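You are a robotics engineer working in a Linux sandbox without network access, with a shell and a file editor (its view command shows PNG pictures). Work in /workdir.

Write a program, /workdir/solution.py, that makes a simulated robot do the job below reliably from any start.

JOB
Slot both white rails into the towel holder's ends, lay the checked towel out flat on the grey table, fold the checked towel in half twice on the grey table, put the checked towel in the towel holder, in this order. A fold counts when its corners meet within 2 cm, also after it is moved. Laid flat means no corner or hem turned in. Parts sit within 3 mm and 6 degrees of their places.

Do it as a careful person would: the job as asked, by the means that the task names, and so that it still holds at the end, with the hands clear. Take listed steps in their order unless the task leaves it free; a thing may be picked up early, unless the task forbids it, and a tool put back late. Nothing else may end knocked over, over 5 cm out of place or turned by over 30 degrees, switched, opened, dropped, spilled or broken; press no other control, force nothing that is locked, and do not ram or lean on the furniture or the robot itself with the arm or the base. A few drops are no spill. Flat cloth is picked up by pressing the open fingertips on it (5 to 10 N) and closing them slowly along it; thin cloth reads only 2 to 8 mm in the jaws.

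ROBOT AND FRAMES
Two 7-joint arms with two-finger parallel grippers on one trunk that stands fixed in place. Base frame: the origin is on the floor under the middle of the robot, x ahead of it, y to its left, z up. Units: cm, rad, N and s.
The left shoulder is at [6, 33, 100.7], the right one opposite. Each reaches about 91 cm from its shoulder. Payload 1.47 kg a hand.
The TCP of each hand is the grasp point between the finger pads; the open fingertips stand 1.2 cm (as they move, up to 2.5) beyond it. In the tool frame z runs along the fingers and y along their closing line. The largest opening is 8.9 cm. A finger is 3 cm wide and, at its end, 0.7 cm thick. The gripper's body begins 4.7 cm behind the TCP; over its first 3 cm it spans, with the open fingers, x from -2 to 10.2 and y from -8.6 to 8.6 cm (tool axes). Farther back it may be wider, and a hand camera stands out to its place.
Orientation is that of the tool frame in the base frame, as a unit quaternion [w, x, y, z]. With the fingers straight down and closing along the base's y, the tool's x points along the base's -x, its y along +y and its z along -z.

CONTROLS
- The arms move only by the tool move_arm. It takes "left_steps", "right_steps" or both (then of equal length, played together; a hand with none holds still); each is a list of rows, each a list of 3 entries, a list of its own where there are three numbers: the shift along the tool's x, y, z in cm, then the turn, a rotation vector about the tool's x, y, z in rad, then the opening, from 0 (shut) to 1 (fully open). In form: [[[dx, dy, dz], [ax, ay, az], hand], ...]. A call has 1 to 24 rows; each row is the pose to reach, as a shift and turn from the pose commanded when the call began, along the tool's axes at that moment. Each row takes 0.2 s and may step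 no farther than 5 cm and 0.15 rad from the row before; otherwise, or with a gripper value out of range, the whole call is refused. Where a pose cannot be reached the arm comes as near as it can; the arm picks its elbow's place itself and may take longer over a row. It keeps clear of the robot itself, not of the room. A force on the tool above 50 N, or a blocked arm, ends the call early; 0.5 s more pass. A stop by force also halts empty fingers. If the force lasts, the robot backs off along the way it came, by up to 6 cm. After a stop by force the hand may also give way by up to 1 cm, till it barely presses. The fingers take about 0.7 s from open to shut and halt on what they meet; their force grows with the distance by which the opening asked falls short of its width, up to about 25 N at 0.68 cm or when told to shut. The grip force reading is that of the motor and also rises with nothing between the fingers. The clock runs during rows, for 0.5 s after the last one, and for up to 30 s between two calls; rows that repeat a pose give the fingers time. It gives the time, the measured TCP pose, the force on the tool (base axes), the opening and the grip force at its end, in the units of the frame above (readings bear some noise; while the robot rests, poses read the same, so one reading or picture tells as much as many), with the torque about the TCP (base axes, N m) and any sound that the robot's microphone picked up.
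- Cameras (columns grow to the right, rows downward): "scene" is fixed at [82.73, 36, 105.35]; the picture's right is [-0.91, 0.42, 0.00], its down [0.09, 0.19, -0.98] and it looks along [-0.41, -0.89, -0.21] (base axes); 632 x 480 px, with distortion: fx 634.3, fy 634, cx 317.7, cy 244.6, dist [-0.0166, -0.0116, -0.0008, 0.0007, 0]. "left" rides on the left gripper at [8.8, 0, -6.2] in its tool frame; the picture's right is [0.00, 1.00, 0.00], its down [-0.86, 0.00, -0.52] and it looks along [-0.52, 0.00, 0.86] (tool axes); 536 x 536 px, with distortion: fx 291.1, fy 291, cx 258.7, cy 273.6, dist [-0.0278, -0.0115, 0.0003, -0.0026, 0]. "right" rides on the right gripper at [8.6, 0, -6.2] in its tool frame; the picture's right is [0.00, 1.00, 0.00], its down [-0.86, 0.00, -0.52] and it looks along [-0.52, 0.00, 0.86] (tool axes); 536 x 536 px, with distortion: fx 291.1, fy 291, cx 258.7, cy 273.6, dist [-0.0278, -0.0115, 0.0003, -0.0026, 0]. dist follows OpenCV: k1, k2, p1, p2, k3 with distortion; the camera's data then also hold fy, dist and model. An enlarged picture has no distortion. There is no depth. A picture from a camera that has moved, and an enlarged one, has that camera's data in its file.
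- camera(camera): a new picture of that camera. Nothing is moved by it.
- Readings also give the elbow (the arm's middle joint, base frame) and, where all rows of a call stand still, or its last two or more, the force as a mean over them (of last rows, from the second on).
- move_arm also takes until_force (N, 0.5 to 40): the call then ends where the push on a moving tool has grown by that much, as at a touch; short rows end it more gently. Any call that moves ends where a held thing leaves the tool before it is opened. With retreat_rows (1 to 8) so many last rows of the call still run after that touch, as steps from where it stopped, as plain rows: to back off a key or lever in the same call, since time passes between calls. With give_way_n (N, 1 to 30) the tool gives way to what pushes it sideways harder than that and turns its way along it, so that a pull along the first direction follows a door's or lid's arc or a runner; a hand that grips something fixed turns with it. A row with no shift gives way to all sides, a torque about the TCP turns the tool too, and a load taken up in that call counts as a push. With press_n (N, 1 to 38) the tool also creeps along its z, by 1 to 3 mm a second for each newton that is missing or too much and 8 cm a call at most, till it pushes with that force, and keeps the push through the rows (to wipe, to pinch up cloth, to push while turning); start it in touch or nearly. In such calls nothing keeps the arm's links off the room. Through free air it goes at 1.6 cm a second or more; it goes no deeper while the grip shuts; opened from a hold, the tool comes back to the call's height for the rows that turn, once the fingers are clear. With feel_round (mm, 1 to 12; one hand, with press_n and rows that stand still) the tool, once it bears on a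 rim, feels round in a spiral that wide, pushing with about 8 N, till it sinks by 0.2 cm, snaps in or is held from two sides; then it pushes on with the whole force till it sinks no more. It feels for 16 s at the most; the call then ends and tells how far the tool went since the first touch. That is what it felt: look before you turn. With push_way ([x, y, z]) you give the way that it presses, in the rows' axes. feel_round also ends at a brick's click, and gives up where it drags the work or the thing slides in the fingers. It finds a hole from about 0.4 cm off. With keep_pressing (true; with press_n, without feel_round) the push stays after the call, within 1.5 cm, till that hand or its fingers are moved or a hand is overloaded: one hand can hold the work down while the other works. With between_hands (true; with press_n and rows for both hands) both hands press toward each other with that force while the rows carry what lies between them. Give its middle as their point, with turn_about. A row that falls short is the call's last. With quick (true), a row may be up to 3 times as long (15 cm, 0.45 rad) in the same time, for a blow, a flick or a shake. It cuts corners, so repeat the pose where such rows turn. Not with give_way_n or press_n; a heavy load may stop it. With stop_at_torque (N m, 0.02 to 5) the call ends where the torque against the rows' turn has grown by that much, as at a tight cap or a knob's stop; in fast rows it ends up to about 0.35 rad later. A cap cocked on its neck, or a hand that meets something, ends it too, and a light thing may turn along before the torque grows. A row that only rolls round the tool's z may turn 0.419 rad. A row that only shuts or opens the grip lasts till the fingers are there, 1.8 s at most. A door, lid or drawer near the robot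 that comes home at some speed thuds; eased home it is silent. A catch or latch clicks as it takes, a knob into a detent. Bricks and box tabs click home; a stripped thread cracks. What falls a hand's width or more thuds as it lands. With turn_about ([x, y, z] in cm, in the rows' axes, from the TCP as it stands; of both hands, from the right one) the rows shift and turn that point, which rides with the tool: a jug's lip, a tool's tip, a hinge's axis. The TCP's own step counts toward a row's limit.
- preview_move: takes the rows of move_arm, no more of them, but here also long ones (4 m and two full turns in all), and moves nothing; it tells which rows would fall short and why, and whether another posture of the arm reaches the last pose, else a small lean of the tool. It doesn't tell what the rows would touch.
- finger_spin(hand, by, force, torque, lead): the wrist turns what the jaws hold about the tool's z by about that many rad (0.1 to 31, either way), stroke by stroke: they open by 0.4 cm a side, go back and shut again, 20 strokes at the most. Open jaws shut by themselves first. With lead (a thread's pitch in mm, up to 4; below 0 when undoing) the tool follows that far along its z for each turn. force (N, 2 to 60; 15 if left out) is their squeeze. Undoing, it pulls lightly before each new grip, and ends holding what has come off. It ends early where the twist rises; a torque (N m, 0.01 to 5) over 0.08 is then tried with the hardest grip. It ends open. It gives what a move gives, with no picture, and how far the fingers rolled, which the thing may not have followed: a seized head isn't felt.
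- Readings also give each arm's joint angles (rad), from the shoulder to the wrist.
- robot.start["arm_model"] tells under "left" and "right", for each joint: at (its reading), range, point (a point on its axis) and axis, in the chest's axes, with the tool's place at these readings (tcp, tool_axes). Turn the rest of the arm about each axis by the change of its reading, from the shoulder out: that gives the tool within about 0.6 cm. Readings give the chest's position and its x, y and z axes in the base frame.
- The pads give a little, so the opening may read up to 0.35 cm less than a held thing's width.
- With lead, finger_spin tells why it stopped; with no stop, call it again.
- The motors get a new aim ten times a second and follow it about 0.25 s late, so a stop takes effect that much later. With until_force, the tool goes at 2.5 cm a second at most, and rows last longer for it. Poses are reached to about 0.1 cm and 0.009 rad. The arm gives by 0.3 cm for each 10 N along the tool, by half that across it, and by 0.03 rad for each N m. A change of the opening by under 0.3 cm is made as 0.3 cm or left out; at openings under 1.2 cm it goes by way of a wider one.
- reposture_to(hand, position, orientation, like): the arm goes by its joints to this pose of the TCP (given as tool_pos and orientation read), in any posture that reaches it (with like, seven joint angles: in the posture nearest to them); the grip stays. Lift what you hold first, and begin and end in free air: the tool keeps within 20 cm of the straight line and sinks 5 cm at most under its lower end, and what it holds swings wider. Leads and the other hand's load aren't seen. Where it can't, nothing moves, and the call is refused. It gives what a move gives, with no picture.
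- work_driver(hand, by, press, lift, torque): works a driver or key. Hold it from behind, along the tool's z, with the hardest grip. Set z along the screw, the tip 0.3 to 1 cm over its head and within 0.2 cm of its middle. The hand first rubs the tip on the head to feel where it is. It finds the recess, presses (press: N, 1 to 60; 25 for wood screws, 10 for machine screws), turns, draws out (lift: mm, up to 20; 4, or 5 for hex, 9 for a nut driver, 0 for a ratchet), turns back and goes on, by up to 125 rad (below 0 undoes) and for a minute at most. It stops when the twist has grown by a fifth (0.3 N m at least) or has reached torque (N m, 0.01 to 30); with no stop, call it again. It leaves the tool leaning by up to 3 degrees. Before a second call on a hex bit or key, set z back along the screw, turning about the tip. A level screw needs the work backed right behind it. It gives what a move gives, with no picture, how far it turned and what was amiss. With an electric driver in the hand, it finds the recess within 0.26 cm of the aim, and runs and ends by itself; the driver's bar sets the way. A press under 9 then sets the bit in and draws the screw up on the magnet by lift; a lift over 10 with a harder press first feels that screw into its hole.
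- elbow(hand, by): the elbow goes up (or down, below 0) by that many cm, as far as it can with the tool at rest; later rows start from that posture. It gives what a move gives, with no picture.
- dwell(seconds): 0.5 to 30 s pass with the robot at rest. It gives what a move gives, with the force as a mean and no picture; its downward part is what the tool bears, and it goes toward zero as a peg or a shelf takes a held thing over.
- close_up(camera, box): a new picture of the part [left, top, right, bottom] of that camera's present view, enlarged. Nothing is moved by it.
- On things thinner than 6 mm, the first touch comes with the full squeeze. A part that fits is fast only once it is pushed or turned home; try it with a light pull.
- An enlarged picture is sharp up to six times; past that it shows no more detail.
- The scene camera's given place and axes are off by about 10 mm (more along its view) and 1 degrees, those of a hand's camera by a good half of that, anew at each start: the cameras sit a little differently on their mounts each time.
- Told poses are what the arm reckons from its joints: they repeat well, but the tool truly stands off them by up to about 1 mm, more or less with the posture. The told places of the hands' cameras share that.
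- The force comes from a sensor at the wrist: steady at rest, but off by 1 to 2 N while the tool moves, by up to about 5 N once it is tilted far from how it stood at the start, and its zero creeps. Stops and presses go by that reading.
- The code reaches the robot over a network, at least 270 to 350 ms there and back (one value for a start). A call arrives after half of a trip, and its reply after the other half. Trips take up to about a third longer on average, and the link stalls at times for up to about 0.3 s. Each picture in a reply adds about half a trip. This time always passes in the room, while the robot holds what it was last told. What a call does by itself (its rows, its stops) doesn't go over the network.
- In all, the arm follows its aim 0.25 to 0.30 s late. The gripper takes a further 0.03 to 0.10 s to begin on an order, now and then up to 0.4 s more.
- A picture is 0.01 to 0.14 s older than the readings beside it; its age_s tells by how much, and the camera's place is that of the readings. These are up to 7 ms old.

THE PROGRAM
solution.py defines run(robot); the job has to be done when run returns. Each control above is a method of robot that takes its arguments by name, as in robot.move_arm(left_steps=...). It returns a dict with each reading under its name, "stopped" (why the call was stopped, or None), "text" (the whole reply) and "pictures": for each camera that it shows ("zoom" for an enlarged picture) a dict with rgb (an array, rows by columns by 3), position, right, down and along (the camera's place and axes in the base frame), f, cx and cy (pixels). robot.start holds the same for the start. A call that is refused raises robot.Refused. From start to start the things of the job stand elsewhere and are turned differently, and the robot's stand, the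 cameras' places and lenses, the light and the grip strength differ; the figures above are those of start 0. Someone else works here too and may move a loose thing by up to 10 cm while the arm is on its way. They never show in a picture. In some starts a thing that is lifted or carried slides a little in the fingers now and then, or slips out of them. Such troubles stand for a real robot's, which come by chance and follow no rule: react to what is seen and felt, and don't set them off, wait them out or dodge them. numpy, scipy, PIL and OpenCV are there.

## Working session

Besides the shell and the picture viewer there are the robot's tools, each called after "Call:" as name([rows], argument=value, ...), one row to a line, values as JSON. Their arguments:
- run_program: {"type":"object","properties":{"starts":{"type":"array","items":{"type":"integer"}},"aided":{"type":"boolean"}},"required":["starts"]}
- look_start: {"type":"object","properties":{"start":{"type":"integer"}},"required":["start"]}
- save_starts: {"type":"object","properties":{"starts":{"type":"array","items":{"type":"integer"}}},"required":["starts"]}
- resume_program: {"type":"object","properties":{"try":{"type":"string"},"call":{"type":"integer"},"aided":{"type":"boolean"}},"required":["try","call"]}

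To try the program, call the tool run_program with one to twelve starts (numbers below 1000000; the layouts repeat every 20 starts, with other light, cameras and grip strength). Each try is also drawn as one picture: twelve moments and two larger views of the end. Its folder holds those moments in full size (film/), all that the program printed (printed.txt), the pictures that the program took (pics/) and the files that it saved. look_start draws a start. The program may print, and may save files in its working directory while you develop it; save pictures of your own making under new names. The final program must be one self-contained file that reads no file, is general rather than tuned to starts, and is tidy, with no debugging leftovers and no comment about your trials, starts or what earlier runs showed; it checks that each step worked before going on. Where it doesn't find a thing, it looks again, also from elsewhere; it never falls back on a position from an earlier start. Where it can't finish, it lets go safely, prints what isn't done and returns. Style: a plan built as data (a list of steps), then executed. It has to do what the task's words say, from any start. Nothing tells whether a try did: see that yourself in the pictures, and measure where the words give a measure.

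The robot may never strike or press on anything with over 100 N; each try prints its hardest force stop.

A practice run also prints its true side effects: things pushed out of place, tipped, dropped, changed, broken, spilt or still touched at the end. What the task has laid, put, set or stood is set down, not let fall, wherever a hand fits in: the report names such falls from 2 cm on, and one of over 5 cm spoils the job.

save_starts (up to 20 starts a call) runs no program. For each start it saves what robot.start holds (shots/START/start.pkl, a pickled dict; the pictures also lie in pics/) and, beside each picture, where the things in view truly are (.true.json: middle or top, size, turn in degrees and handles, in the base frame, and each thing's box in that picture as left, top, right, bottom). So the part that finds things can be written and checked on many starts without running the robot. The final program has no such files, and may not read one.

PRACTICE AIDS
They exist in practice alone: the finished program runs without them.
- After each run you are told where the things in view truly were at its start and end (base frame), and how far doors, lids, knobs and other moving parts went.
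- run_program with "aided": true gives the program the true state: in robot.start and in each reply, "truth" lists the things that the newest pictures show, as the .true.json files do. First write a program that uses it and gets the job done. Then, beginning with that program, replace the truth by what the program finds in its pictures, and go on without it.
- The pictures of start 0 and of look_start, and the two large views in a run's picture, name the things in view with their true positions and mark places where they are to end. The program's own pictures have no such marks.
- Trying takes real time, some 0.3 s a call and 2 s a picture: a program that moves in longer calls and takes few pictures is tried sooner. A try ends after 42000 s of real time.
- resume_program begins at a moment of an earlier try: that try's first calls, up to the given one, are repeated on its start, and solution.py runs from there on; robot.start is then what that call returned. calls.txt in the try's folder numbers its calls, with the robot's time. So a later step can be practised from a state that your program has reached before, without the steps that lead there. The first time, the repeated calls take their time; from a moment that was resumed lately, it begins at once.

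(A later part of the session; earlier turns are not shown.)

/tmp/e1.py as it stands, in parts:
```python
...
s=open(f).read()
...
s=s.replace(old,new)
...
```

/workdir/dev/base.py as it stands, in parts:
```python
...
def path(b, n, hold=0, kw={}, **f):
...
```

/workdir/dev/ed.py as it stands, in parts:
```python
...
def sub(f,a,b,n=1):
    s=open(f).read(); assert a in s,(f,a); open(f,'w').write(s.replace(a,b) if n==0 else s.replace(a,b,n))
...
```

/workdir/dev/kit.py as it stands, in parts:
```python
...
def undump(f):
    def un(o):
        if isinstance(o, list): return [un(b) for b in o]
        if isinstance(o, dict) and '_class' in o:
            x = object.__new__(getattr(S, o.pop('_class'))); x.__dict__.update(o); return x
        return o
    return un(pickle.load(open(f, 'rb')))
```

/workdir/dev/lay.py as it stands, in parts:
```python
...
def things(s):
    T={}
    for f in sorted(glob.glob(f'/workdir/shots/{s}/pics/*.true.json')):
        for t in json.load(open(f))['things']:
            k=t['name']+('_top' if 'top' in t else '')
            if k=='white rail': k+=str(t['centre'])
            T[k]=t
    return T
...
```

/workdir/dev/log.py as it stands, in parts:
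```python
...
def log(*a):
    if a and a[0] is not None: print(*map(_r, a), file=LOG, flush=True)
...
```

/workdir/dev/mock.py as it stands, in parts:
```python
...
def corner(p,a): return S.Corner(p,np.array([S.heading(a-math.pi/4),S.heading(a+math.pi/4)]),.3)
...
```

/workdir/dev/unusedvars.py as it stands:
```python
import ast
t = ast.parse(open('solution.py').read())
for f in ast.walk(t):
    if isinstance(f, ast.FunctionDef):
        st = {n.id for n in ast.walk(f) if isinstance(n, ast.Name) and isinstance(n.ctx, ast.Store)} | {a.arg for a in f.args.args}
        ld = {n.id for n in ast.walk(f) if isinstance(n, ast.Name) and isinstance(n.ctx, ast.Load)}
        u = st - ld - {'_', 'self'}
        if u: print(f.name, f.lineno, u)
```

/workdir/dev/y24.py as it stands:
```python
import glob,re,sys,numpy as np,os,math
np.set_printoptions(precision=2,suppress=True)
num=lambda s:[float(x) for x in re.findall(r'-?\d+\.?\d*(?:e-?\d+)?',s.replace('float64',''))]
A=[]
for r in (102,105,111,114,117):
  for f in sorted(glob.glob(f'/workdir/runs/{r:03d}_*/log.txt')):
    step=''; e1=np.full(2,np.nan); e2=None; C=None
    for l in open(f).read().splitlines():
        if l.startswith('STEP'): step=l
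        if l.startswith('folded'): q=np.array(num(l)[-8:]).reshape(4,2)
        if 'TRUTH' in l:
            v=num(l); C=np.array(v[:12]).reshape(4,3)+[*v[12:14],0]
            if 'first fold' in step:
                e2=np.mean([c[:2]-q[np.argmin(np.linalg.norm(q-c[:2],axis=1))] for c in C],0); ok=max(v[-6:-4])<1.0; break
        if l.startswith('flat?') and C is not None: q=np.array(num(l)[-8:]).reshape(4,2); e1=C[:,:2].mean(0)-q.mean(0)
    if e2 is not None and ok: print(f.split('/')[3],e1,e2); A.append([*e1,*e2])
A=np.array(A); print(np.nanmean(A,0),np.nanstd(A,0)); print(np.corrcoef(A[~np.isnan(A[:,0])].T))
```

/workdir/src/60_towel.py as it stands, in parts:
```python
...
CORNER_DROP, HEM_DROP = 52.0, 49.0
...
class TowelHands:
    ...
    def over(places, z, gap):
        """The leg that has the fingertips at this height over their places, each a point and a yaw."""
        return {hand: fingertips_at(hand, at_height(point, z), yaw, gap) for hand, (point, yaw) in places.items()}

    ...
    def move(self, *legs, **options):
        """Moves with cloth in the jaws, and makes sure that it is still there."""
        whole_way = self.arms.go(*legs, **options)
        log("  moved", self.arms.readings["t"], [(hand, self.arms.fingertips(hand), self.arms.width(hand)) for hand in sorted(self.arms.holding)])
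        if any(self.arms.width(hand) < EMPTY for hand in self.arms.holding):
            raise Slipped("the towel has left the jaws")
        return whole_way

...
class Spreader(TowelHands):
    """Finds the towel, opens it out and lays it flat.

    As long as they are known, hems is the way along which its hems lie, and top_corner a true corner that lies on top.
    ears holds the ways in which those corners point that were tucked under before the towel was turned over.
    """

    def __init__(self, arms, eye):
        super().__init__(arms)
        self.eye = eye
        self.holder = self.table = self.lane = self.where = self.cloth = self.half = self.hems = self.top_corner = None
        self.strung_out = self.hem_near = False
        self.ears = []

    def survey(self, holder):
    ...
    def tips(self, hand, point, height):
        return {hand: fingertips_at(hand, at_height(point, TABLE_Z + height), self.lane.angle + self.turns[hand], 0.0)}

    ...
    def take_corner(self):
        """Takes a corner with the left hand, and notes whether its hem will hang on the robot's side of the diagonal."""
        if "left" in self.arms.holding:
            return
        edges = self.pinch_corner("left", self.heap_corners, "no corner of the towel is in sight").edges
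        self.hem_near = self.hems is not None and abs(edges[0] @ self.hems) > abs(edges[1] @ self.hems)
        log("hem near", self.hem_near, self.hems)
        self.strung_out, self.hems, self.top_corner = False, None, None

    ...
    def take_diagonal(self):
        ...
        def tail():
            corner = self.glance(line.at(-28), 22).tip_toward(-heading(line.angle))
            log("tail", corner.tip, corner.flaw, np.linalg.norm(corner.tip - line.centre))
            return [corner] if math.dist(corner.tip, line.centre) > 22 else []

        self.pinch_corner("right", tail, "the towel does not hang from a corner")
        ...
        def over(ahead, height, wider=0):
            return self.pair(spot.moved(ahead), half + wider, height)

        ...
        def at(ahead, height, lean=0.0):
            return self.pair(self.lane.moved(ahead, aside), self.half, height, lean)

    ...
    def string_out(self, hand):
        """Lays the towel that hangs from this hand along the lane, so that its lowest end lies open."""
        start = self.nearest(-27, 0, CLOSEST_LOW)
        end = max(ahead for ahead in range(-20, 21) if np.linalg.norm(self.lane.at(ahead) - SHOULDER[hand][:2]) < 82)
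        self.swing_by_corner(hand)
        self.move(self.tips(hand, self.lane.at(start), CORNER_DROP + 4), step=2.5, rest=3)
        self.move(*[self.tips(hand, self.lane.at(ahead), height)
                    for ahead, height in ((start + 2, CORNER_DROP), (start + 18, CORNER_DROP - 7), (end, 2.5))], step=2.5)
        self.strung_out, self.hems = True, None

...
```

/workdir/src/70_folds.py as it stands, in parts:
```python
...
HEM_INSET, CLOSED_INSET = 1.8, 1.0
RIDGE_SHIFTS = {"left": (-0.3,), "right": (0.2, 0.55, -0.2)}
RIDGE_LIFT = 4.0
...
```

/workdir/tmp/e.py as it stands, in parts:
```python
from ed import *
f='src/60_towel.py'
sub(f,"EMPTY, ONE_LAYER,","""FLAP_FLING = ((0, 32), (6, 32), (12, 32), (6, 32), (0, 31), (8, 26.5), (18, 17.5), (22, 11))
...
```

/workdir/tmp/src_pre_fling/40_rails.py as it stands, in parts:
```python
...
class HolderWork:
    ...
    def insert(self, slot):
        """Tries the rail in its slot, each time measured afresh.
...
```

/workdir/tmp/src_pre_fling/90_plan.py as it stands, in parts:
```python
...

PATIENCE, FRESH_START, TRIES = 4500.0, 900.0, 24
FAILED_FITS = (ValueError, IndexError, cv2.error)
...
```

```bash
cd /workdir; cat >> dev/y24.py <<'E'
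E
python3 - <<'E'
import glob,re,sys,numpy as np,os,math
sys.path.insert(0,'/workdir/dev')
from lay import things
np.set_printoptions(precision=2,suppress=True,linewidth=200)
num=lambda s:[float(x) for x in re.findall(r'-?\d+\.?\d*(?:e-?\d+)?',s.replace('float64',''))]
A=[]
print(things(0))
for r in (102,105,111,114,117):
  for f in sorted(glob.glob(f'/workdir/runs/{r:03d}_*/log.txt')):
    step=''; e1=np.full(2,np.nan); e2=None; C=None
    for l in open(f).read().splitlines():
        if l.startswith('STEP'): step=l
        if l.startswith('calibrated'): cal=num(l)
        if l.startswith('folded'): q=np.array(num(l)[-8:]).reshape(4,2)
        if 'TRUTH' in l:
            v=num(l); C=np.array(v[:12]).reshape(4,3)+[*v[12:14],0]
            if 'first fold' in step:
                e2=np.mean([c[:2]-q[np.argmin(np.linalg.norm(q-c[:2],axis=1))] for c in C],0); ok=max(v[-6:-4])<1.0; break
        if l.startswith('flat?') and C is not None: q=np.array(num(l)[-8:]).reshape(4,2); e1=C[:,:2].mean(0)-q.mean(0)
    if e2 is not None and ok: s=int(f.split('start')[1][:3]); print(s,s%20,(e1+e2)/2,np.array(cal[:6]),cal[-4:-1]); A.append([*(e1+e2)/2,*cal[:6]])
A=np.array(A); print(np.corrcoef(A.T)[:2])
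E
```

```text
{'towel holder': {'name': 'towel holder', 'centre': [51.0, -52.3, 76.5], 'size': [23.0, 34.0, 5.0], 'yaw': -93.0, 'tilt': 0, 'foot_top_z': [74.0, 79.0], 'box': [142, 277, 404, 380]}, 'white rail[51.2, -48.7, 76.9]': {'name': 'white rail', 'centre': [51.2, -48.7, 76.9], 'size': [21.2, 1.4, 4.2], 'yaw': -3.0, 'tilt': 0, 'foot_top_z': [74.8, 79.0], 'box': [200, 303, 342, 336]}, 'white rail[50.8, -55.9, 76.9]': {'name': 'white rail', 'centre': [50.8, -55.9, 76.9], 'size': [21.2, 1.4, 4.2], 'yaw': -3.0, 'tilt': 0, 'foot_top_z': [74.8, 79.0], 'box': [191, 291, 324, 333]}, 'checked towel': {'name': 'checked towel', 'centre': [56.0, -15.2, 76.3], 'corners': [[52.2, -7.1, 74.5], [45.1, -21.4, 74.3], [66.9, -18.4, 78.8], [69.2, -6.7, 74.1]], 'top_z': 80.1, 'own_corners': [[46.2, -16.8, 74.1], [52.9, -24.6, 74.9], [69.2, -6.7, 74.1], [50.2, -18.6, 78.7]], 'lies_open': 0.18, 'box': [222, 378, 445, 490]}, 'grey table_top': {'name': 'grey table', 'top': [68.5, -28.0, 74.0], 'size': [139.0, 78.0], 'yaw': 90.0}, 'laundry tub': {'name': 'laundry tub', 'centre': [60.1, 22.3, 78.2], 'size': [20.0, 32.0, 8.5], 'yaw': -87.0, 'tilt': 0, 'foot_top_z': [74.0, 82.5]}}
324 4 [ 0.05 -0.03] [0.01 0.01 0.   1.32 0.37 1.46] [43.01, -46.4, 74.0]
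325 5 [ 0.2  -0.03] [ 0.01  0.01  0.01  0.   -0.19 -1.04] [48.13, -42.44, 74.0]
327 7 [-0.06 -0.01] [ 0.   -0.01 -0.    0.43  0.5  -0.77] [59.23, -48.15, 74.0]
329 9 [0.2  0.04] [-0.   -0.01  0.01 -0.28  0.36 -0.78] [41.47, -49.03, 74.0]
330 10 [ 0.02 -0.35] [ 0.01  0.   -0.    0.61 -0.2  -0.41] [56.62, -55.1, 74.0]
332 12 [0.02 0.02] [-0.01 -0.02  0.    0.06  0.65  0.99] [48.32, -33.31, 74.0]
334 14 [-0.1  -0.03] [ 0.01  0.01  0.02  0.57  0.27 -0.37] [48.75, -38.44, 74.0]
335 15 [0.   0.21] [-0.01  0.01 -0.   -0.29  0.63  0.83] [56.06, -51.74, 74.0]
337 17 [-0.03  0.12] [-0.01 -0.01 -0.   -0.4   0.47  1.06] [51.85, -41.09, 74.0]
339 19 [-0.24  0.17] [-0.01  0.01 -0.    0.22 -0.13 -0.31] [47.15, -39.84, 74.0]
341 1 [-0.31 -0.17] [-0.   -0.01 -0.01 -0.04 -0.38  1.1 ] [42.2, -55.24, 74.0]
342 2 [-0.22  0.27] [ 0.   -0.   -0.01  0.69  0.13 -0.04] [44.42, -49.96, 74.0]
343 3 [0.26 0.12] [ 0.01 -0.01  0.01  0.31  0.23  0.2 ] [49.25, -47.58, 74.0]
344 4 [-0.05 -0.01] [ 0.    0.01  0.    0.09  0.23 -0.03] [42.96, -46.6, 74.0]
345 5 [-0.05 -0.03] [ 0.01  0.01 -0.    0.39  0.43 -0.02] [48.39, -42.36, 74.0]
347 7 [-0.02  0.13] [-0.   -0.01  0.    0.41  0.57  1.  ] [59.2, -48.13, 74.0]
364 4 [-0.22 -0.27] [-0.01  0.    0.    0.38 -0.11 -0.11] [43.37, -46.51, 74.0]
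366 6 [ 0.   -0.28] [-0.   -0.01  0.    0.83 -0.35  0.01] [47.53, -45.64, 74.0]
367 7 [-0.04 -0.18] [ 0.   -0.01  0.    0.27  0.02 -0.44] [59.25, -48.02, 74.0]
370 10 [-0.24  0.2 ] [-0.   -0.01 -0.    0.36  0.57 -0.09] [56.76, -55.28, 74.0]
386 6 [0.   0.26] [0.   0.01 0.   0.02 0.36 0.8 ] [47.51, -45.81, 74.0]
387 7 [-0.13 -0.07] [ 0.01  0.   -0.01 -0.34 -0.33  0.59] [59.23, -47.98, 74.0]
389 9 [-0.21 -0.28] [-0.01 -0.01  0.    0.12  0.18 -1.  ] [41.6, -48.91, 74.0]
390 10 [-0.15 -0.22] [-0.   -0.   -0.01  0.64  0.16  0.06] [56.83, -55.15, 74.0]
396 16 [ 0.1  -0.16] [-0.    0.    0.    0.49  0.41 -0.01] [44.64, -53.15, 74.0]
398 18 [-0.13 -0.01] [-0.    0.    0.01  0.73  0.21 -0.09] [50.96, -50.02, 74.0]
402 2 [-0.29  0.14] [ 0.    0.    0.   -0.38  0.01  0.4 ] [44.55, -49.72, 74.0]
403 3 [-0.02  0.43] [-0.   -0.    0.    0.51 -0.05  0.22] [49.27, -47.86, 74.0]
440 0 [-0.11  0.16] [ 0.   -0.01  0.   -0.56 -0.46 -0.13] [51.02, -52.36, 74.0]
441 1 [-0.12  0.13] [ 0.01  0.01  0.01 -0.41  1.37 -0.01] [42.08, -55.34, 74.0]
442 2 [ 0.06 -0.21] [ 0.01 -0.   -0.    0.11 -0.36  1.4 ] [44.22, -49.62, 74.0]
443 3 [ 0.09 -0.09] [ 0.    0.   -0.   -0.1  -0.37  0.8 ] [49.22, -47.56, 74.0]
445 5 [-0.23  0.03] [ 0.01  0.    0.01  0.14 -0.47 -0.65] [48.48, -42.54, 74.0]
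446 6 [-0.12  0.15] [-0.02  0.   -0.01 -0.02  0.16  0.9 ] [47.63, -45.76, 74.0]
447 7 [-0.02 -0.24] [-0.   -0.   -0.01 -0.6   0.54 -0.2 ] [59.27, -47.87, 74.0]
451 11 [ 0.06 -0.18] [-0.   -0.    0.01  0.3   0.1   0.65] [54.91, -57.47, 74.0]
452 12 [-0.26  0.06] [-0.01 -0.    0.01  0.3   0.   -0.37] [48.44, -33.46, 74.0]
456 16 [-0.17  0.11] [ 0.    0.   -0.01 -0.01  0.02  0.72] [44.79, -53.41, 74.0]
458 18 [0.02 0.27] [-0.   -0.    0.01 -0.35  0.28 -0.31] [50.95, -49.98, 74.0]
[[ 1.   -0.08  0.31 -0.01  0.31  0.02  0.14  0.06]
 [-0.08  1.   -0.16  0.14  0.11 -0.21  0.27  0.14]]
```

```bash
cd /workdir; sed -i 's/"left": (-0.3,)/"left": (-0.15,)/' src/70_folds.py; sed -n '/new middle/,$p' runs/117_start447/log.txt | cut -c1-220; python3 - <<'E'
import sys; sys.path.insert(0,'dev')
from kit import *
D=sorted(glob.glob('runs/117_start447/dump_*_cloth.pkl'))[-8:]
T=[cv2.resize(np.asarray(undump(d)[0].rgb,np.uint8),(400,400)) for d in D]
cv2.imwrite('tmp/m.png',np.vstack([np.hstack(T[:4]),np.hstack(T[4:])])[...,::-1]); print(D)
E
```

```text
STEP pinch its new middle 345.8
crease [54.14 -6.38] -66.47 skew 9.81
pinch [['right', array([ 44.76, -10.72,  74.57]), 0.35, 0.1]]
  moved 363.3 [['right', array([ 45.15, -10.37,  78.36]), 0.35]]
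pinch [['left', array([63.47, -1.91, 74.47]), 1.29, -0.1]]
TROUBLE Missed('the jaws do not catch the lower layer')
STEP take the towel by a corner 398.6
cloth [54.2  -6.34] 777.55 [0.2, 0.2, 0.3, 0.6]
grip left [ 67.72 -16.48] 1.97 3.93
pinch [['left', array([ 68.04, -17.04,  74.57]), 0.39, 7.3, array([ 0.15, -0.34])]]
hem near True [-0.41  0.91]
STEP take the opposite corner 425.9
  moved 431.1 [['left', array([ 47.73, -16.  , 130.74]), 0.39]]
  moved 440.9 [['left', array([ 45.09, -20.4 , 130.49]), 0.35]]
  moved 446.1 [['left', array([ 65.2 ,  13.08, 102.02]), 0.27]]
   TRUTH [[3.6, 3.5, 26.8], [-4.5, -1.6, 0.5], [-2.8, -4.6, 0.1], [3.6, 2.9, 25.8]] [61.85 11.95] 0.1 103.5 pairs [ 1.2  3.5 28.  27.5 28.6 26.9]
tail [57.66  4.96] 2.49 11.06
TROUBLE Trouble('the towel does not hang from a corner')
  moved 462.7 [['left', array([ 47.55, -15.76, 132.01]), 0.27]]
  moved 472.5 [['left', array([ 34.09,  -5.01, 130.38]), 0.27]]
  moved 480.2 [['left', array([76.89, -7.97, 77.19]), 0.27]]
REPOSTURE left 487.4 [ 28.12  37.96 108.06] [0.6, -1.02, -0.43, 2.38, -0.37, 1.72, 0.3]
   -> 489.3 [ 28.04  37.99 108.02] [-0.24, -0.87, 0.01, 2.4, 0.01, 1.61, -0.23]
STEP take the towel by a corner 489.3
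cloth [67.38 -7.55] 318.34 [0.3, 1.4, 1.5, 1.7]
grip left [57.77 -0.89] 2.99 2.38
pinch [['left', array([57.87, -1.07, 74.13]), 0.39, 7.0, array([ 0.01, -0.  ])]]
hem near False None
STEP take the opposite corner 515.9
  moved 521.2 [['left', array([ 47.72, -15.97, 131.39]), 0.23]]
  moved 531.0 [['left', array([ 45.1 , -20.53, 130.96]), 0.23]]
  moved 536.0 [['left', array([ 65.34,  12.93, 101.97]), 0.23]]
   TRUTH [[-5.2, -9.8, 3.5], [3.0, 4.8, 0.1], [-0.6, 4.3, 18.0], [2.7, 0.6, 0.4]] [61.28  7.38] 0.15 103.6 pairs [13.4 18.3 17.1 18.3 20.7  4.2]
tail [55.86 -2.72] 2.55 18.33
TROUBLE Trouble('the towel does not hang from a corner')
  moved 551.0 [['left', array([ 47.46, -15.76, 131.98]), 0.23]]
  moved 560.2 [['left', array([ 34.04,  -5.04, 130.4 ]), 0.23]]
  moved 567.8 [['left', array([77.15, -8.02, 77.6 ]), 0.23]]
STEP take the towel by a corner 575.2
cloth [67.52 -4.51] 369.56 [1.0, 1.7, 2.0, 2.7]
grip left [57.23 -0.19] 3.18 2.36
pinch [['left', array([57.41, -0.4 , 74.13]), 0.2, 6.8, array([ 0.01, -0.01])]]
hem near False None
STEP take the opposite corner 596.7
  moved 602.0 [['left', array([ 47.49, -15.94, 131.31]), 0.2]]
  moved 611.8 [['left', array([ 45.09, -20.51, 130.94]), 0.2]]
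  moved 616.9 [['left', array([ 65.25,  12.99, 102.06]), 0.2]]
   TRUTH [[1.5, 7.1, 1.0], [-4.4, -2.1, 0.7], [-0.3, -1.0, 1.9], [3.2, -4.0, 14.2]] [64.4 10. ] 0.1 105.3 pairs [17.3  4.4 10.9 13.1  8.3 15.6]
tail [60.13  8.16] 4.17 7.04
TROUBLE Trouble('the towel does not hang from a corner')
  moved 633.5 [['left', array([ 47.53, -15.75, 132.15]), 0.2]]
  moved 643.0 [['left', array([ 34.05,  -5.01, 130.44]), 0.2]]
  moved 650.7 [['left', array([76.9 , -7.99, 77.25]), 0.2]]
STEP take the towel by a corner 657.9
cloth [70.82 -9.4 ] 304.31 [0.7, 1.4, 1.8, 2.3]
grip left [61.98 -2.88] 2.96 2.36
['runs/117_start447/dump_08_cloth.pkl', 'runs/117_start447/dump_10_cloth.pkl', 'runs/117_start447/dump_11_cloth.pkl', 'runs/117_start447/dump_12_cloth.pkl', 'runs/117_start447/dump_13_cloth.pkl', 'runs/117_start447/dump_14_cloth.pkl', 'runs/117_start447/dump_15_cloth.pkl', 'runs/117_start447/dump_16_cloth.pkl']
```

View /workdir/tmp/m.png

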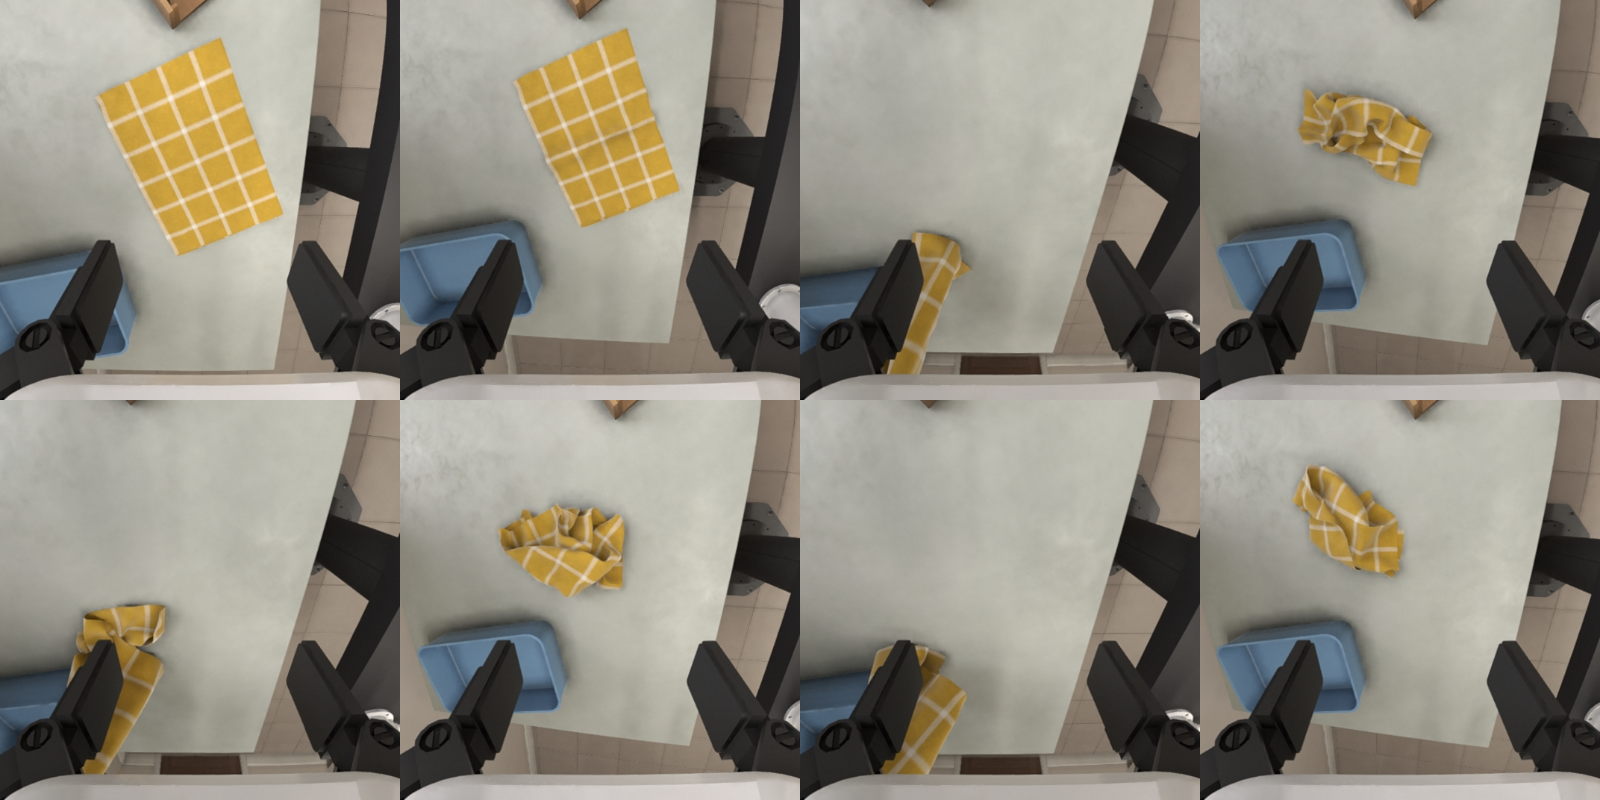

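```bash
cd /workdir; cat runs/11[02]_*/printed.txt | cut -c1-90 | sort | uniq -c | sort -rn | head -20; for d in runs/112_*; do echo $d $(stat -c %y $d/solution.py $d/pics/000_left.png $d/film.png | cut -c12-19) $(tail -1 $d/calls.txt | cut -c1-40); done; python3 - <<'E'
import glob,re,numpy as np
num=lambda s:[float(x) for x in re.findall(r'-?\d+\.?\d*(?:e-?\d+)?',s.replace('float64',''))]
D=[num(l)[-1] for r in (105,111,114,115,116,117) for f in glob.glob(f'/workdir/runs/{r}_*/log.txt') for l in open(f) if l.startswith('tail')]
print(np.round(sorted(D)))
E
nproc
```

```text
     19 Could not see that it lies folded in the holder: the towel's corners do not meet.
     17 Could not take it by a hem: no corner lies next to the held one.
     16 The rails are slotted, and the folded towel is in the holder.
     16 Could not lay the towel flat: the towel's far hem does not lie open.
     15 Could not see that the second fold meets: the towel's corners do not meet.
     10 Could not take the opposite corner: the towel does not hang from a corner.
      7 Could not slot the first rail: the rail does not go into its slot.
      5 Could not see that the first fold meets: the towel's corners do not meet.
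      5 Could not pinch its new middle: the jaws do not catch the lower layer.
      4 Not done: see that it lies folded in the holder; take the hands clear.
      4 Could not lay the towel flat: the towel does not come to lie flat.
      2 Not done: take the towel by a corner; take the opposite corner; take it by a hem; lay it d
      2 Could not take it by a hem: stopped in row 4 (right hand): the held thing left the tool; t
      2 Could not lay the towel flat: stopped in row 3 (right hand): the held thing left the tool;
      1 Not done: see that the second fold meets; slide the folded towel up to the holder; gather 
      1 Not done: see that the first fold meets; pinch its new middle; fold it in half again; look
      1 Could not take it by a hem: the towel's corner cannot be pinched.
      1 Could not take it by a hem: the corners in hand do not end one hem.
      1 Could not take it by a hem: stopped in row 3 (right hand): the held thing left the tool; t
      1 Could not take it by a hem: stopped in row 15 (right hand): the held thing left the tool; 
runs/112_start372 00:30:21 00:00:00 00:00:00 229 643.1 s move_arm
runs/112_start373 00:30:22 00:00:00 00:00:00 962 2922.3 s move_arm
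runs/112_start374 00:30:38 00:00:00 00:00:00 943 2936.4 s move_arm
runs/112_start375 00:30:36 00:00:00 00:00:00 286 812.4 s move_arm
runs/112_start376 00:30:38 00:00:00 00:00:00 251 708.5 s move_arm
runs/112_start377 00:30:21 00:00:00 00:00:00 868 2821.6 s move_arm
runs/112_start378 00:30:21 00:00:00 00:00:00 212 589.7 s move_arm
runs/112_start379 00:30:38 00:00:00 00:00:00 897 2839.9 s move_arm
runs/112_start380 00:30:38 00:00:00 00:00:00 827 2556.5 s move_arm
runs/112_start381 00:30:21 00:00:00 00:00:00 220 623.5 s move_arm
runs/112_start382 00:30:36 00:00:00 00:00:00 224 618.4 s move_arm
runs/112_start383 00:30:20 00:00:00 00:00:00 261 711.4 s move_arm
[ 7. 11. 13. 18. 20. 27. 28. 28. 29. 29. 29. 30. 31. 31. 31. 31. 31. 31.
 31. 31. 31. 31. 32. 32. 32. 32. 32. 32. 32. 32. 32. 32. 32. 32. 33. 33.
 33. 33. 33. 33. 33. 33. 34. 34. 34. 34. 34. 34. 34. 34. 34. 34. 34. 34.
 34. 34. 34. 34. 34. 34. 34. 34. 34. 34. 35. 35. 35. 35. 35. 35. 35. 35.
 35. 35. 35. 35. 35. 35. 35. 36. 36. 36. 36. 36. 36. 36. 36. 36. 36. 36.
 36. 36. 36. 36. 36. 36. 36. 36. 36. 37. 37. 37. 37. 37. 37. 37. 37. 37.
 37. 37. 37. 37. 37. 37. 37. 37. 37. 37. 37. 37. 38. 38. 38. 38. 38. 38.
 38. 38. 38. 38. 38. 38. 38. 38. 38. 39. 40.]
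2
```

```bash
cd /workdir; PYTHONPATH=dev python3 - <<'E'
from ed import *
f='src/60_towel.py'
sub(f,"""    ears holds the ways in which those corners point that were tucked under before the towel was turned over.
""","""    ears holds the ways in which those corners point that were tucked under before the towel was turned over.
    drop is how far it hangs down from one hand.
""")
sub(f,"""        self.strung_out = self.hem_near = False
        self.ears = []
""","""        self.strung_out = self.hem_near = False
        self.ears, self.drop = [], CORNER_DROP
""")
sub(f,"self.strung_out, self.hems, self.top_corner = False, None, None","self.strung_out, self.hems, self.top_corner, self.drop = False, None, None, CORNER_DROP")
sub(f,"""            return [corner] if math.dist(corner.tip, line.centre) > 22 else []
""","""            trail = math.dist(corner.tip, line.centre)
            self.drop = CORNER_DROP if trail > 22 else 28 + 0.75 * trail
            return [corner] if trail > 22 else []
""")
sub(f,"self.move(self.tips(hand, self.lane.at(start), CORNER_DROP + 4), step=2.5, rest=3)","self.move(self.tips(hand, self.lane.at(start), self.drop + 4), step=2.5, rest=3)")
sub(f,"((start + 2, CORNER_DROP), (start + 18, CORNER_DROP - 7), (end, 2.5))","((start + 2, self.drop), (start + 18, self.drop - 7), (end, 2.5))")
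E
stat -c '%y %n' runs/113*/solution.py runs/114_start386/solution.py runs/110_start348/solution.py runs/111_start360/solution.py | cut -c1-19,36-; find dev tmp -newermt '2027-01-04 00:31' ! -newermt '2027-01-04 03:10' -type f -printf '%TT %p\n' | sort | head -3; for d in runs/110_*; do tail -1 $d/calls.txt; done | sort -k2 -n | tail -2; cat src/80_stow.py | sed -n '/def check/,$p'
```

```text
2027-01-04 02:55:17 runs/113_start372/solution.py
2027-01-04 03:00:34 runs/114_start386/solution.py
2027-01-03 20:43:14 runs/110_start348/solution.py
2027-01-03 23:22:47 runs/111_start360/solution.py
02:48:50.8585542090 tmp/mount112.pkl
02:48:50.9538702250 dev/y5.py
02:50:01.5393784840 dev/y6.py
924 2745.9 s move_arm
886 2852.6 s move_arm
    def check(self):
        """Sees that the towel lies inside the holder, still folded."""
        self.folder.check(STOWED)
        log("in holder", self.route.home.locate(self.folder.packet.centre), self.folder.packet.angle - self.route.home.angle)
        corners = at_height(self.spreader.cloth.quadrangle()[0], FLOOR_Z)
        if (abs(self.work.holder.to_local(corners)[:, :2]) > [SLOT_OFFSET, HOLDER_SIZE[1] / 2]).any():
            raise Trouble("the towel is not wholly inside the holder")
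```

```bash
cd /workdir; sed -i 's/^PATIENCE, FRESH_START, TRIES = 4500.0, 900.0, 24/PATIENCE, FRESH_START, TRIES = 3300.0, 700.0, 24/' src/90_plan.py; bash dev/build.sh final; python3 dev/undef.py; python3 dev/unusedvars.py; grep -n -i -E "\b(log|dump|truth|pickle|open)\(" solution.py; grep -n "PATIENCE" solution.py; wc -l solution.py; cp solution.py tmp/final_C.py; cd dev; timeout 100 python3 mock.py 059_start213 2>&1 | tail -12 | cut -c1-200; cd ..; cmp solution.py tmp/final_C.py
```

```text
undefined set()
unused set()
unknown attrs set()
332:    red, green, blue = np.moveaxis(np.log(colours + 4.0), -1, 0)
2263:PATIENCE, FRESH_START, TRIES = 3300.0, 700.0, 24
2277:    patience: float = PATIENCE
2318:        Step(stowed, stower.check, clear, [stowed, hang], PATIENCE - FRESH_START),
2350 solution.py
059_start213 lane [ 45.   -23.31] -4 edge 19.0
   lies at [0. 0.]  near corners [68, 33, 16, 62]  L1 [ 46.   -22.31] 0   fold2 25 ['left twist 2.5']
  L2 [ 58.   -24.31] 4
   route 81 0.65 [ 35.46 -25.13] cost 0.0 room 4.0
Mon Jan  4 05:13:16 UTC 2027
```

Call:
run_program(starts=[460,461,462,463,464,465,466,467,468,469])

```text
start 460: the program ran to its end; ended at 661 s after 234 calls; force stops 0; side effects: none; picture: runs/118_start460/film.png
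truly, at the start (base frame, cm): towel holder middle [51.0, -52.3, 76.5], turned -93.0 degrees; white rail middle [51.2, -48.7, 76.9], turned -3.0 degrees; white rail middle [50.8, -55.9, 76.9], turned -3.0 degrees; checked towel middle [56.0, -15.2, 76.3], its own corners [[46.2, -16.8, 74.1], [52.9, -24.6, 74.9], [69.2, -6.7, 74.1], [50.2, -18.6, 78.7]], 18% lying open; grey table top [68.5, -28.0, 74.0], turned 90.0 degrees; towel holder top [51.0, -52.3, 74.8], turned -93.0 degrees
truly, at the end (base frame, cm): towel holder middle [51.0, -52.3, 76.5], turned -93.0 degrees; white rail middle [66.6, -53.2, 76.9], turned -93.0 degrees; white rail middle [35.5, -51.4, 76.9], turned -93.0 degrees; checked towel middle [50.8, -52.9, 75.2], its own corners [[61.6, -61.1, 75.8], [61.7, -60.6, 74.9], [61.1, -62.0, 75.0], [61.2, -61.9, 75.6]], 26% lying open; grey table top [68.5, -28.0, 74.0], turned 90.0 degrees; towel holder top [51.0, -52.3, 74.8], turned -93.0 degrees
Could not slot the second rail: stopped in row 9 (right hand): the held thing left the tool; the commanded pose is now the measured one.
The rails are slotted, and the folded towel is in the holder.

start 461: the program ran to its end; ended at 598 s after 221 calls; force stops 0; side effects: none; picture: runs/118_start461/film.png
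truly, at the start (base frame, cm): towel holder middle [42.1, -55.4, 76.5], turned 78.0 degrees; white rail middle [41.4, -58.9, 76.9], turned 168.0 degrees; white rail middle [42.8, -51.9, 76.9], turned 168.0 degrees; checked towel middle [46.0, -20.1, 76.3], its own corners [[36.2, -21.8, 74.1], [42.9, -29.6, 74.9], [59.2, -11.7, 74.1], [40.2, -23.6, 78.7]], 18% lying open; grey table top [58.5, -33.0, 74.0], turned 90.0 degrees; towel holder top [42.1, -55.4, 74.8], turned 78.0 degrees; laundry tub middle [48.2, 17.5, 78.2], turned -79.0 degrees
truly, at the end (base frame, cm): towel holder middle [42.1, -55.4, 76.5], turned 78.0 degrees; white rail middle [26.9, -52.1, 76.9], turned 78.0 degrees; white rail middle [57.4, -58.6, 76.9], turned 78.0 degrees; checked towel middle [43.0, -55.6, 75.1], its own corners [[52.9, -64.9, 75.8], [53.1, -65.1, 74.9], [52.8, -65.6, 74.9], [52.4, -65.6, 75.2]], 26% lying open; grey table top [58.5, -33.0, 74.0], turned 90.0 degrees; towel holder top [42.1, -55.4, 74.8], turned 78.0 degrees; laundry tub middle [48.2, 17.5, 78.2], turned -79.0 degrees
The rails are slotted, and the folded towel is in the holder.

start 462: the program ran to its end; ended at 907 s after 324 calls; force stops 0; side effects: none; picture: runs/118_start462/film.png
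truly, at the start (base frame, cm): towel holder middle [44.4, -49.7, 76.5], turned 161.0 degrees; white rail middle [47.8, -50.8, 76.9], turned -109.0 degrees; white rail middle [40.9, -48.6, 76.9], turned -109.0 degrees; checked towel middle [51.0, -15.1, 76.3], its own corners [[41.2, -16.8, 74.1], [47.9, -24.6, 74.9], [64.2, -6.7, 74.1], [45.2, -18.6, 78.7]], 18% lying open; grey table top [63.5, -28.0, 74.0], turned 90.0 degrees; towel holder top [44.4, -49.7, 74.8], turned 161.0 degrees; laundry tub middle [73.4, 18.7, 78.2], turned -100.0 degrees
truly, at the end (base frame, cm): towel holder middle [44.4, -49.7, 76.5], turned 161.0 degrees; white rail middle [49.4, -34.9, 76.9], turned -19.0 degrees; white rail middle [39.4, -64.5, 76.9], turned -19.0 degrees; checked towel middle [44.6, -50.3, 75.2], its own corners [[55.6, -42.3, 75.5], [55.7, -42.3, 74.9], [55.1, -41.2, 74.9], [55.0, -41.9, 75.6]], 26% lying open; grey table top [63.5, -28.0, 74.0], turned 90.0 degrees; towel holder top [44.4, -49.7, 74.8], turned 161.0 degrees
Could not slot the first rail: stopped in row 9 (right hand): the held thing left the tool; the commanded pose is now the measured one.
Could not slot the first rail: stopped in row 7 (right hand): the held thing left the tool; the commanded pose is now the measured one.
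Could not take it by a hem: no corner lies next to the held one.
Could not take it by a hem: the towel has left the jaws.
The rails are slotted, and the folded towel is in the holder.

start 463: the program ran to its end; ended at 1364 s after 458 calls; force stops 0; side effects: none; picture: runs/118_start463/film.png
truly, at the start (base frame, cm): towel holder middle [49.5, -47.7, 76.5], turned 12.0 degrees; white rail middle [45.9, -48.4, 76.9], turned 102.0 degrees; white rail middle [53.0, -46.9, 76.9], turned 102.0 degrees; checked towel middle [46.0, -10.2, 76.3], its own corners [[36.2, -11.8, 74.1], [42.9, -19.6, 74.9], [59.2, -1.7, 74.1], [40.2, -13.6, 78.7]], 18% lying open; grey table top [58.5, -23.0, 74.0], turned 90.0 degrees; towel holder top [49.5, -47.7, 74.8], turned 12.0 degrees; laundry tub middle [49.3, 24.9, 78.2], turned -104.0 degrees
truly, at the end (base frame, cm): towel holder middle [49.4, -47.7, 76.5], turned 12.0 degrees; white rail middle [52.7, -62.8, 76.9], turned -168.0 degrees; white rail middle [46.2, -32.4, 76.9], turned -168.0 degrees; checked towel middle [50.5, -47.7, 75.2], its own corners [[56.4, -35.1, 75.3], [56.7, -35.3, 75.5], [55.8, -35.3, 76.2], [55.4, -34.9, 75.0]], 26% lying open; grey table top [58.5, -23.0, 74.0], turned 90.0 degrees; towel holder top [49.4, -47.7, 74.8], turned 12.0 degrees; laundry tub middle [49.3, 24.9, 78.2], turned -104.0 degrees
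Could not see that it lies folded in the holder: the towel's corners do not meet.
Could not see that it lies folded in the holder: the towel's corners do not meet.
Could not lay the towel flat: the towel's far hem does not lie open.
The rails are slotted, and the folded towel is in the holder.

start 464: the program ran to its end; ended at 724 s after 250 calls; force stops 0; side effects: none; picture: runs/118_start464/film.png
truly, at the start (base frame, cm): towel holder middle [43.1, -46.6, 76.5], turned 74.0 degrees; white rail middle [42.1, -50.1, 76.9], turned 164.0 degrees; white rail middle [44.1, -43.2, 76.9], turned 164.0 degrees; checked towel middle [46.0, -5.2, 76.3], its own corners [[36.2, -6.8, 74.1], [42.9, -14.6, 74.9], [59.2, 3.3, 74.1], [40.2, -8.6, 78.7]], 18% lying open; grey table top [58.5, -18.0, 74.0], turned 90.0 degrees; towel holder top [43.1, -46.6, 74.8], turned 74.0 degrees
truly, at the end (base frame, cm): towel holder middle [43.0, -46.6, 76.5], turned 74.0 degrees; white rail middle [28.1, -42.2, 76.9], turned 74.0 degrees; white rail middle [58.0, -50.8, 76.9], turned 74.0 degrees; checked towel middle [42.4, -46.8, 75.2], its own corners [[50.9, -57.4, 75.5], [51.0, -57.4, 74.9], [52.0, -56.7, 74.9], [51.4, -57.0, 75.6]], 26% lying open; grey table top [58.5, -18.0, 74.0], turned 90.0 degrees
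truly, parts that move: window handle turns from 0 (shut) to 90 (open) degrees: 0 at the start, 0 to 0 on the way, 0 at the end
Could not take it by a hem: no corner lies next to the held one.
The rails are slotted, and the folded towel is in the holder.

start 465: the program ran to its end; ended at 600 s after 219 calls; force stops 0; side effects: none; picture: runs/118_start465/film.png
truly, at the start (base frame, cm): towel holder middle [48.4, -42.4, 76.5], turned 83.0 degrees; white rail middle [48.0, -46.0, 76.9], turned 173.0 degrees; white rail middle [48.8, -38.9, 76.9], turned 173.0 degrees; checked towel middle [56.0, -10.1, 76.3], its own corners [[46.2, -11.8, 74.1], [52.9, -19.6, 74.9], [69.2, -1.7, 74.1], [50.2, -13.6, 78.7]], 18% lying open; grey table top [68.5, -23.0, 74.0], turned 90.0 degrees; towel holder top [48.4, -42.4, 74.8], turned 83.0 degrees
truly, at the end (base frame, cm): towel holder middle [48.4, -42.5, 76.5], turned 83.0 degrees; white rail middle [33.0, -40.5, 76.9], turned 83.0 degrees; white rail middle [63.9, -44.2, 76.9], turned 83.0 degrees; checked towel middle [47.9, -43.3, 75.3], its own corners [[57.8, -52.7, 75.6], [58.1, -52.4, 74.9], [57.6, -53.2, 75.1], [57.2, -53.3, 75.3]], 25% lying open; grey table top [68.5, -23.0, 74.0], turned 90.0 degrees; towel holder top [48.4, -42.5, 74.8], turned 83.0 degrees
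The rails are slotted, and the folded towel is in the holder.

start 466: the program ran to its end; ended at 626 s after 234 calls; force stops 0; side effects: none; picture: runs/118_start466/film.png
truly, at the start (base frame, cm): towel holder middle [47.6, -45.7, 76.5], turned 161.0 degrees; white rail middle [51.0, -46.9, 76.9], turned -109.0 degrees; white rail middle [44.2, -44.5, 76.9], turned -109.0 degrees; checked towel middle [46.0, -10.2, 76.3], its own corners [[36.2, -11.8, 74.1], [42.9, -19.6, 74.9], [59.2, -1.7, 74.1], [40.2, -13.6, 78.7]], 18% lying open; grey table top [58.5, -23.0, 74.0], turned 90.0 degrees; towel holder top [47.6, -45.7, 74.8], turned 161.0 degrees; laundry tub middle [58.3, 28.5, 78.2], turned -65.0 degrees
truly, at the end (base frame, cm): towel holder middle [47.7, -45.7, 76.5], turned 161.0 degrees; white rail middle [42.6, -60.4, 76.9], turned 161.0 degrees; white rail middle [52.8, -31.0, 76.9], turned 161.0 degrees; checked towel middle [47.8, -46.0, 75.3], its own corners [[58.6, -37.7, 76.1], [58.7, -38.1, 74.9], [59.4, -38.3, 75.1], [59.5, -38.5, 75.5]], 26% lying open; grey table top [58.5, -23.0, 74.0], turned 90.0 degrees; towel holder top [47.7, -45.7, 74.8], turned 161.0 degrees; laundry tub middle [58.1, 28.4, 78.2], turned -65.0 degrees
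Could not slot the first rail: stopped in row 6 (right hand): the held thing left the tool; the commanded pose is now the measured one.
The rails are slotted, and the folded towel is in the holder.

start 467: the program ran to its end; ended at 3473 s after 1137 calls; force stops 0; side effects: none; picture: runs/118_start467/film.png
truly, at the start (base frame, cm): towel holder middle [59.2, -48.1, 76.5], turned -143.0 degrees; white rail middle [62.0, -45.9, 76.9], turned -53.0 degrees; white rail middle [56.3, -50.3, 76.9], turned -53.0 degrees; checked towel middle [61.0, -10.2, 76.3], its own corners [[51.2, -11.8, 74.1], [57.9, -19.6, 74.9], [74.2, -1.7, 74.1], [55.2, -13.6, 78.7]], 18% lying open; grey table top [73.5, -23.0, 74.0], turned 90.0 degrees; towel holder top [59.2, -48.1, 74.8], turned -143.0 degrees
truly, at the end (base frame, cm): towel holder middle [59.5, -48.4, 76.5], turned -144.0 degrees; white rail middle [50.5, -35.7, 76.9], turned 36.0 degrees; white rail middle [68.4, -61.1, 76.9], turned 36.0 degrees; checked towel middle [60.0, -48.4, 75.3], its own corners [[60.9, -34.6, 75.9], [60.3, -34.8, 75.8], [59.3, -34.7, 75.0], [59.7, -36.2, 77.2]], 26% lying open; grey table top [73.5, -23.0, 74.0], turned 90.0 degrees; towel holder top [59.5, -48.4, 74.8], turned -144.0 degrees
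Could not slot the first rail: stopped in row 10 (right hand): the held thing left the tool; the commanded pose is now the measured one.
Could not slot the first rail: right hand out of reach, approached as far as the arm can: row 1 (row 1: joint 1, 6 at its end (1 is at the shoulder); short by 2.7 cm and 0.052 rad).
Could not slot the first rail: the rail lay too near the holder's wall.
Could not slot the second rail: stopped in row 6 (right hand): the held thing left the tool; the commanded pose is now the measured one.
Could not see that it lies folded in the holder: the towel's corners do not meet.
Could not see that it lies folded in the holder: the towel's corners do not meet.
Could not take it by a hem: no corner lies next to the held one.
Could not pinch its new middle: the jaws do not catch the lower layer.
Could not take the opposite corner: the towel does not hang from a corner.
Could not lay the towel flat: the towel's far hem does not lie open.
Could not see that it lies folded in the holder: the towel's corners do not meet.
Could not see that it lies folded in the holder: the towel's corners do not meet.
Could not take it by a hem: no corner lies next to the held one.
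Could not see that the first fold meets: the towel's corners do not meet.
Could not see that the first fold meets: the towel's corners do not meet.
Could not see that it lies folded in the holder: the towel's corners do not meet.
Not done: see that it lies folded in the holder; take the hands clear.

start 468: the program ran to its end; ended at 3362 s after 1048 calls; force stops 0; side effects: none; picture: runs/118_start468/film.png
truly, at the start (base frame, cm): towel holder middle [55.4, -29.6, 76.5], turned -128.0 degrees; white rail middle [57.6, -26.7, 76.9], turned -38.0 degrees; white rail middle [53.2, -32.4, 76.9], turned -38.0 degrees; checked towel middle [61.0, -0.1, 76.3], its own corners [[51.2, -1.8, 74.1], [57.9, -9.6, 74.9], [74.2, 8.3, 74.1], [55.2, -3.6, 78.7]], 18% lying open; grey table top [73.5, -13.0, 74.0], turned 90.0 degrees; towel holder top [55.4, -29.6, 74.8], turned -128.0 degrees
truly, at the end (base frame, cm): towel holder middle [55.4, -29.6, 76.5], turned -128.0 degrees; white rail middle [43.1, -20.1, 76.9], turned 53.0 degrees; white rail middle [67.8, -39.1, 76.9], turned 53.0 degrees; checked towel middle [58.7, 8.4, 74.4], its own corners [[70.4, 15.9, 74.8], [67.4, 19.1, 74.2], [67.1, 19.6, 74.1], [68.2, 17.7, 74.8]], 28% lying open; grey table top [73.5, -13.0, 74.0], turned 90.0 degrees; towel holder top [55.4, -29.6, 74.8], turned -128.0 degrees
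Could not lay the towel flat: stopped in row 4 (left hand): the held thing left the tool; the commanded pose is now the measured one.
Could not take the opposite corner: the towel does not hang from a corner.
Could not take it by a hem: no corner lies next to the held one.
Could not lay the towel flat: the towel's far hem does not lie open.
Could not pinch its new middle: the jaws do not catch the lower layer.
Could not pinch its new middle: the jaws do not catch the lower layer.
Could not pinch its new middle: the jaws do not catch the lower layer.
Could not lay the towel flat: stopped in row 4 (left hand): the held thing left the tool; the commanded pose is now the measured one.
Could not take it by a hem: no corner lies next to the held one.
Could not see that the second fold meets: the towel's corners do not meet.
Not done: see that the second fold meets; slide the folded towel up to the holder; gather its closed edge; draw it into the holder; see that it lies folded in the holder; take the hands clear.

start 469: the program ran to its end; ended at 705 s after 253 calls; force stops 0; side effects: none; picture: runs/118_start469/film.png
truly, at the start (base frame, cm): towel holder middle [41.6, -49.0, 76.5], turned -24.0 degrees; white rail middle [38.3, -47.6, 76.9], turned 66.0 degrees; white rail middle [44.9, -50.5, 76.9], turned 66.0 degrees; checked towel middle [46.0, -10.1, 76.3], its own corners [[36.2, -11.8, 74.1], [42.9, -19.6, 74.9], [59.2, -1.7, 74.1], [40.2, -13.6, 78.7]], 18% lying open; grey table top [58.5, -23.0, 74.0], turned 90.0 degrees; towel holder top [41.6, -49.0, 74.8], turned -24.0 degrees; laundry tub middle [59.1, 25.7, 78.2], turned -87.0 degrees
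truly, at the end (base frame, cm): towel holder middle [41.7, -49.0, 76.5], turned -24.0 degrees; white rail middle [35.4, -63.2, 76.9], turned 156.0 degrees; white rail middle [48.1, -34.7, 76.9], turned 156.0 degrees; checked towel middle [41.7, -49.2, 75.2], its own corners [[53.4, -41.9, 75.3], [53.4, -42.1, 74.9], [52.9, -40.8, 74.9], [52.8, -41.6, 75.5]], 27% lying open; grey table top [58.5, -23.0, 74.0], turned 90.0 degrees; towel holder top [41.7, -49.0, 74.8], turned -24.0 degrees
Could not take it by a hem: no corner lies next to the held one.
The rails are slotted, and the folded towel is in the holder.
```

```bash
cd /workdir; cmp solution.py tmp/final_C.py && echo same; python3 - <<'E'
import numpy as np, itertools, math
D={460:([[61.6,-61.1,75.8],[61.7,-60.6,74.9],[61.1,-62.0,75.0],[61.2,-61.9,75.6]],[51.0,-52.3],[[66.6,-53.2],[35.5,-51.4]]),
461:([[52.9,-64.9,75.8],[53.1,-65.1,74.9],[52.8,-65.6,74.9],[52.4,-65.6,75.2]],[42.1,-55.4],[[26.9,-52.1],[57.4,-58.6]]),
462:([[55.6,-42.3,75.5],[55.7,-42.3,74.9],[55.1,-41.2,74.9],[55.0,-41.9,75.6]],[44.4,-49.7],[[49.4,-34.9],[39.4,-64.5]]),
463:([[56.4,-35.1,75.3],[56.7,-35.3,75.5],[55.8,-35.3,76.2],[55.4,-34.9,75.0]],[49.4,-47.7],[[52.7,-62.8],[46.2,-32.4]]),
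464:([[50.9,-57.4,75.5],[51.0,-57.4,74.9],[52.0,-56.7,74.9],[51.4,-57.0,75.6]],[43.0,-46.6],[[28.1,-42.2],[58.0,-50.8]]),
465:([[57.8,-52.7,75.6],[58.1,-52.4,74.9],[57.6,-53.2,75.1],[57.2,-53.3,75.3]],[48.4,-42.5],[[33.0,-40.5],[63.9,-44.2]]),
466:([[58.6,-37.7,76.1],[58.7,-38.1,74.9],[59.4,-38.3,75.1],[59.5,-38.5,75.5]],[47.7,-45.7],[[42.6,-60.4],[52.8,-31.0]]),
467:([[60.9,-34.6,75.9],[60.3,-34.8,75.8],[59.3,-34.7,75.0],[59.7,-36.2,77.2]],[59.5,-48.4],[[50.5,-35.7],[68.4,-61.1]]),
468:([[70.4,15.9,74.8],[67.4,19.1,74.2],[67.1,19.6,74.1],[68.2,17.7,74.8]],[55.4,-29.6],[[43.1,-20.1],[67.8,-39.1]]),
469:([[53.4,-41.9,75.3],[53.4,-42.1,74.9],[52.9,-40.8,74.9],[52.8,-41.6,75.5]],[41.7,-49.0],[[35.4,-63.2],[48.1,-34.7]])}
for s,(C,h,R) in D.items(): print(s,'%.2f'%max(math.dist(a,b) for a,b in itertools.combinations(C,2)),[round(math.dist(h,r),2) for r in R])
E
```

```text
same
460 1.56 [15.63, 15.53]
461 1.14 [15.55, 15.63]
462 1.35 [15.62, 15.62]
463 1.45 [15.46, 15.63]
464 1.44 [15.54, 15.58]
465 1.33 [15.53, 15.59]
466 1.41 [15.56, 15.56]
467 2.69 [15.57, 15.51]
468 5.01 [15.54, 15.62]
469 1.39 [15.53, 15.67]
```

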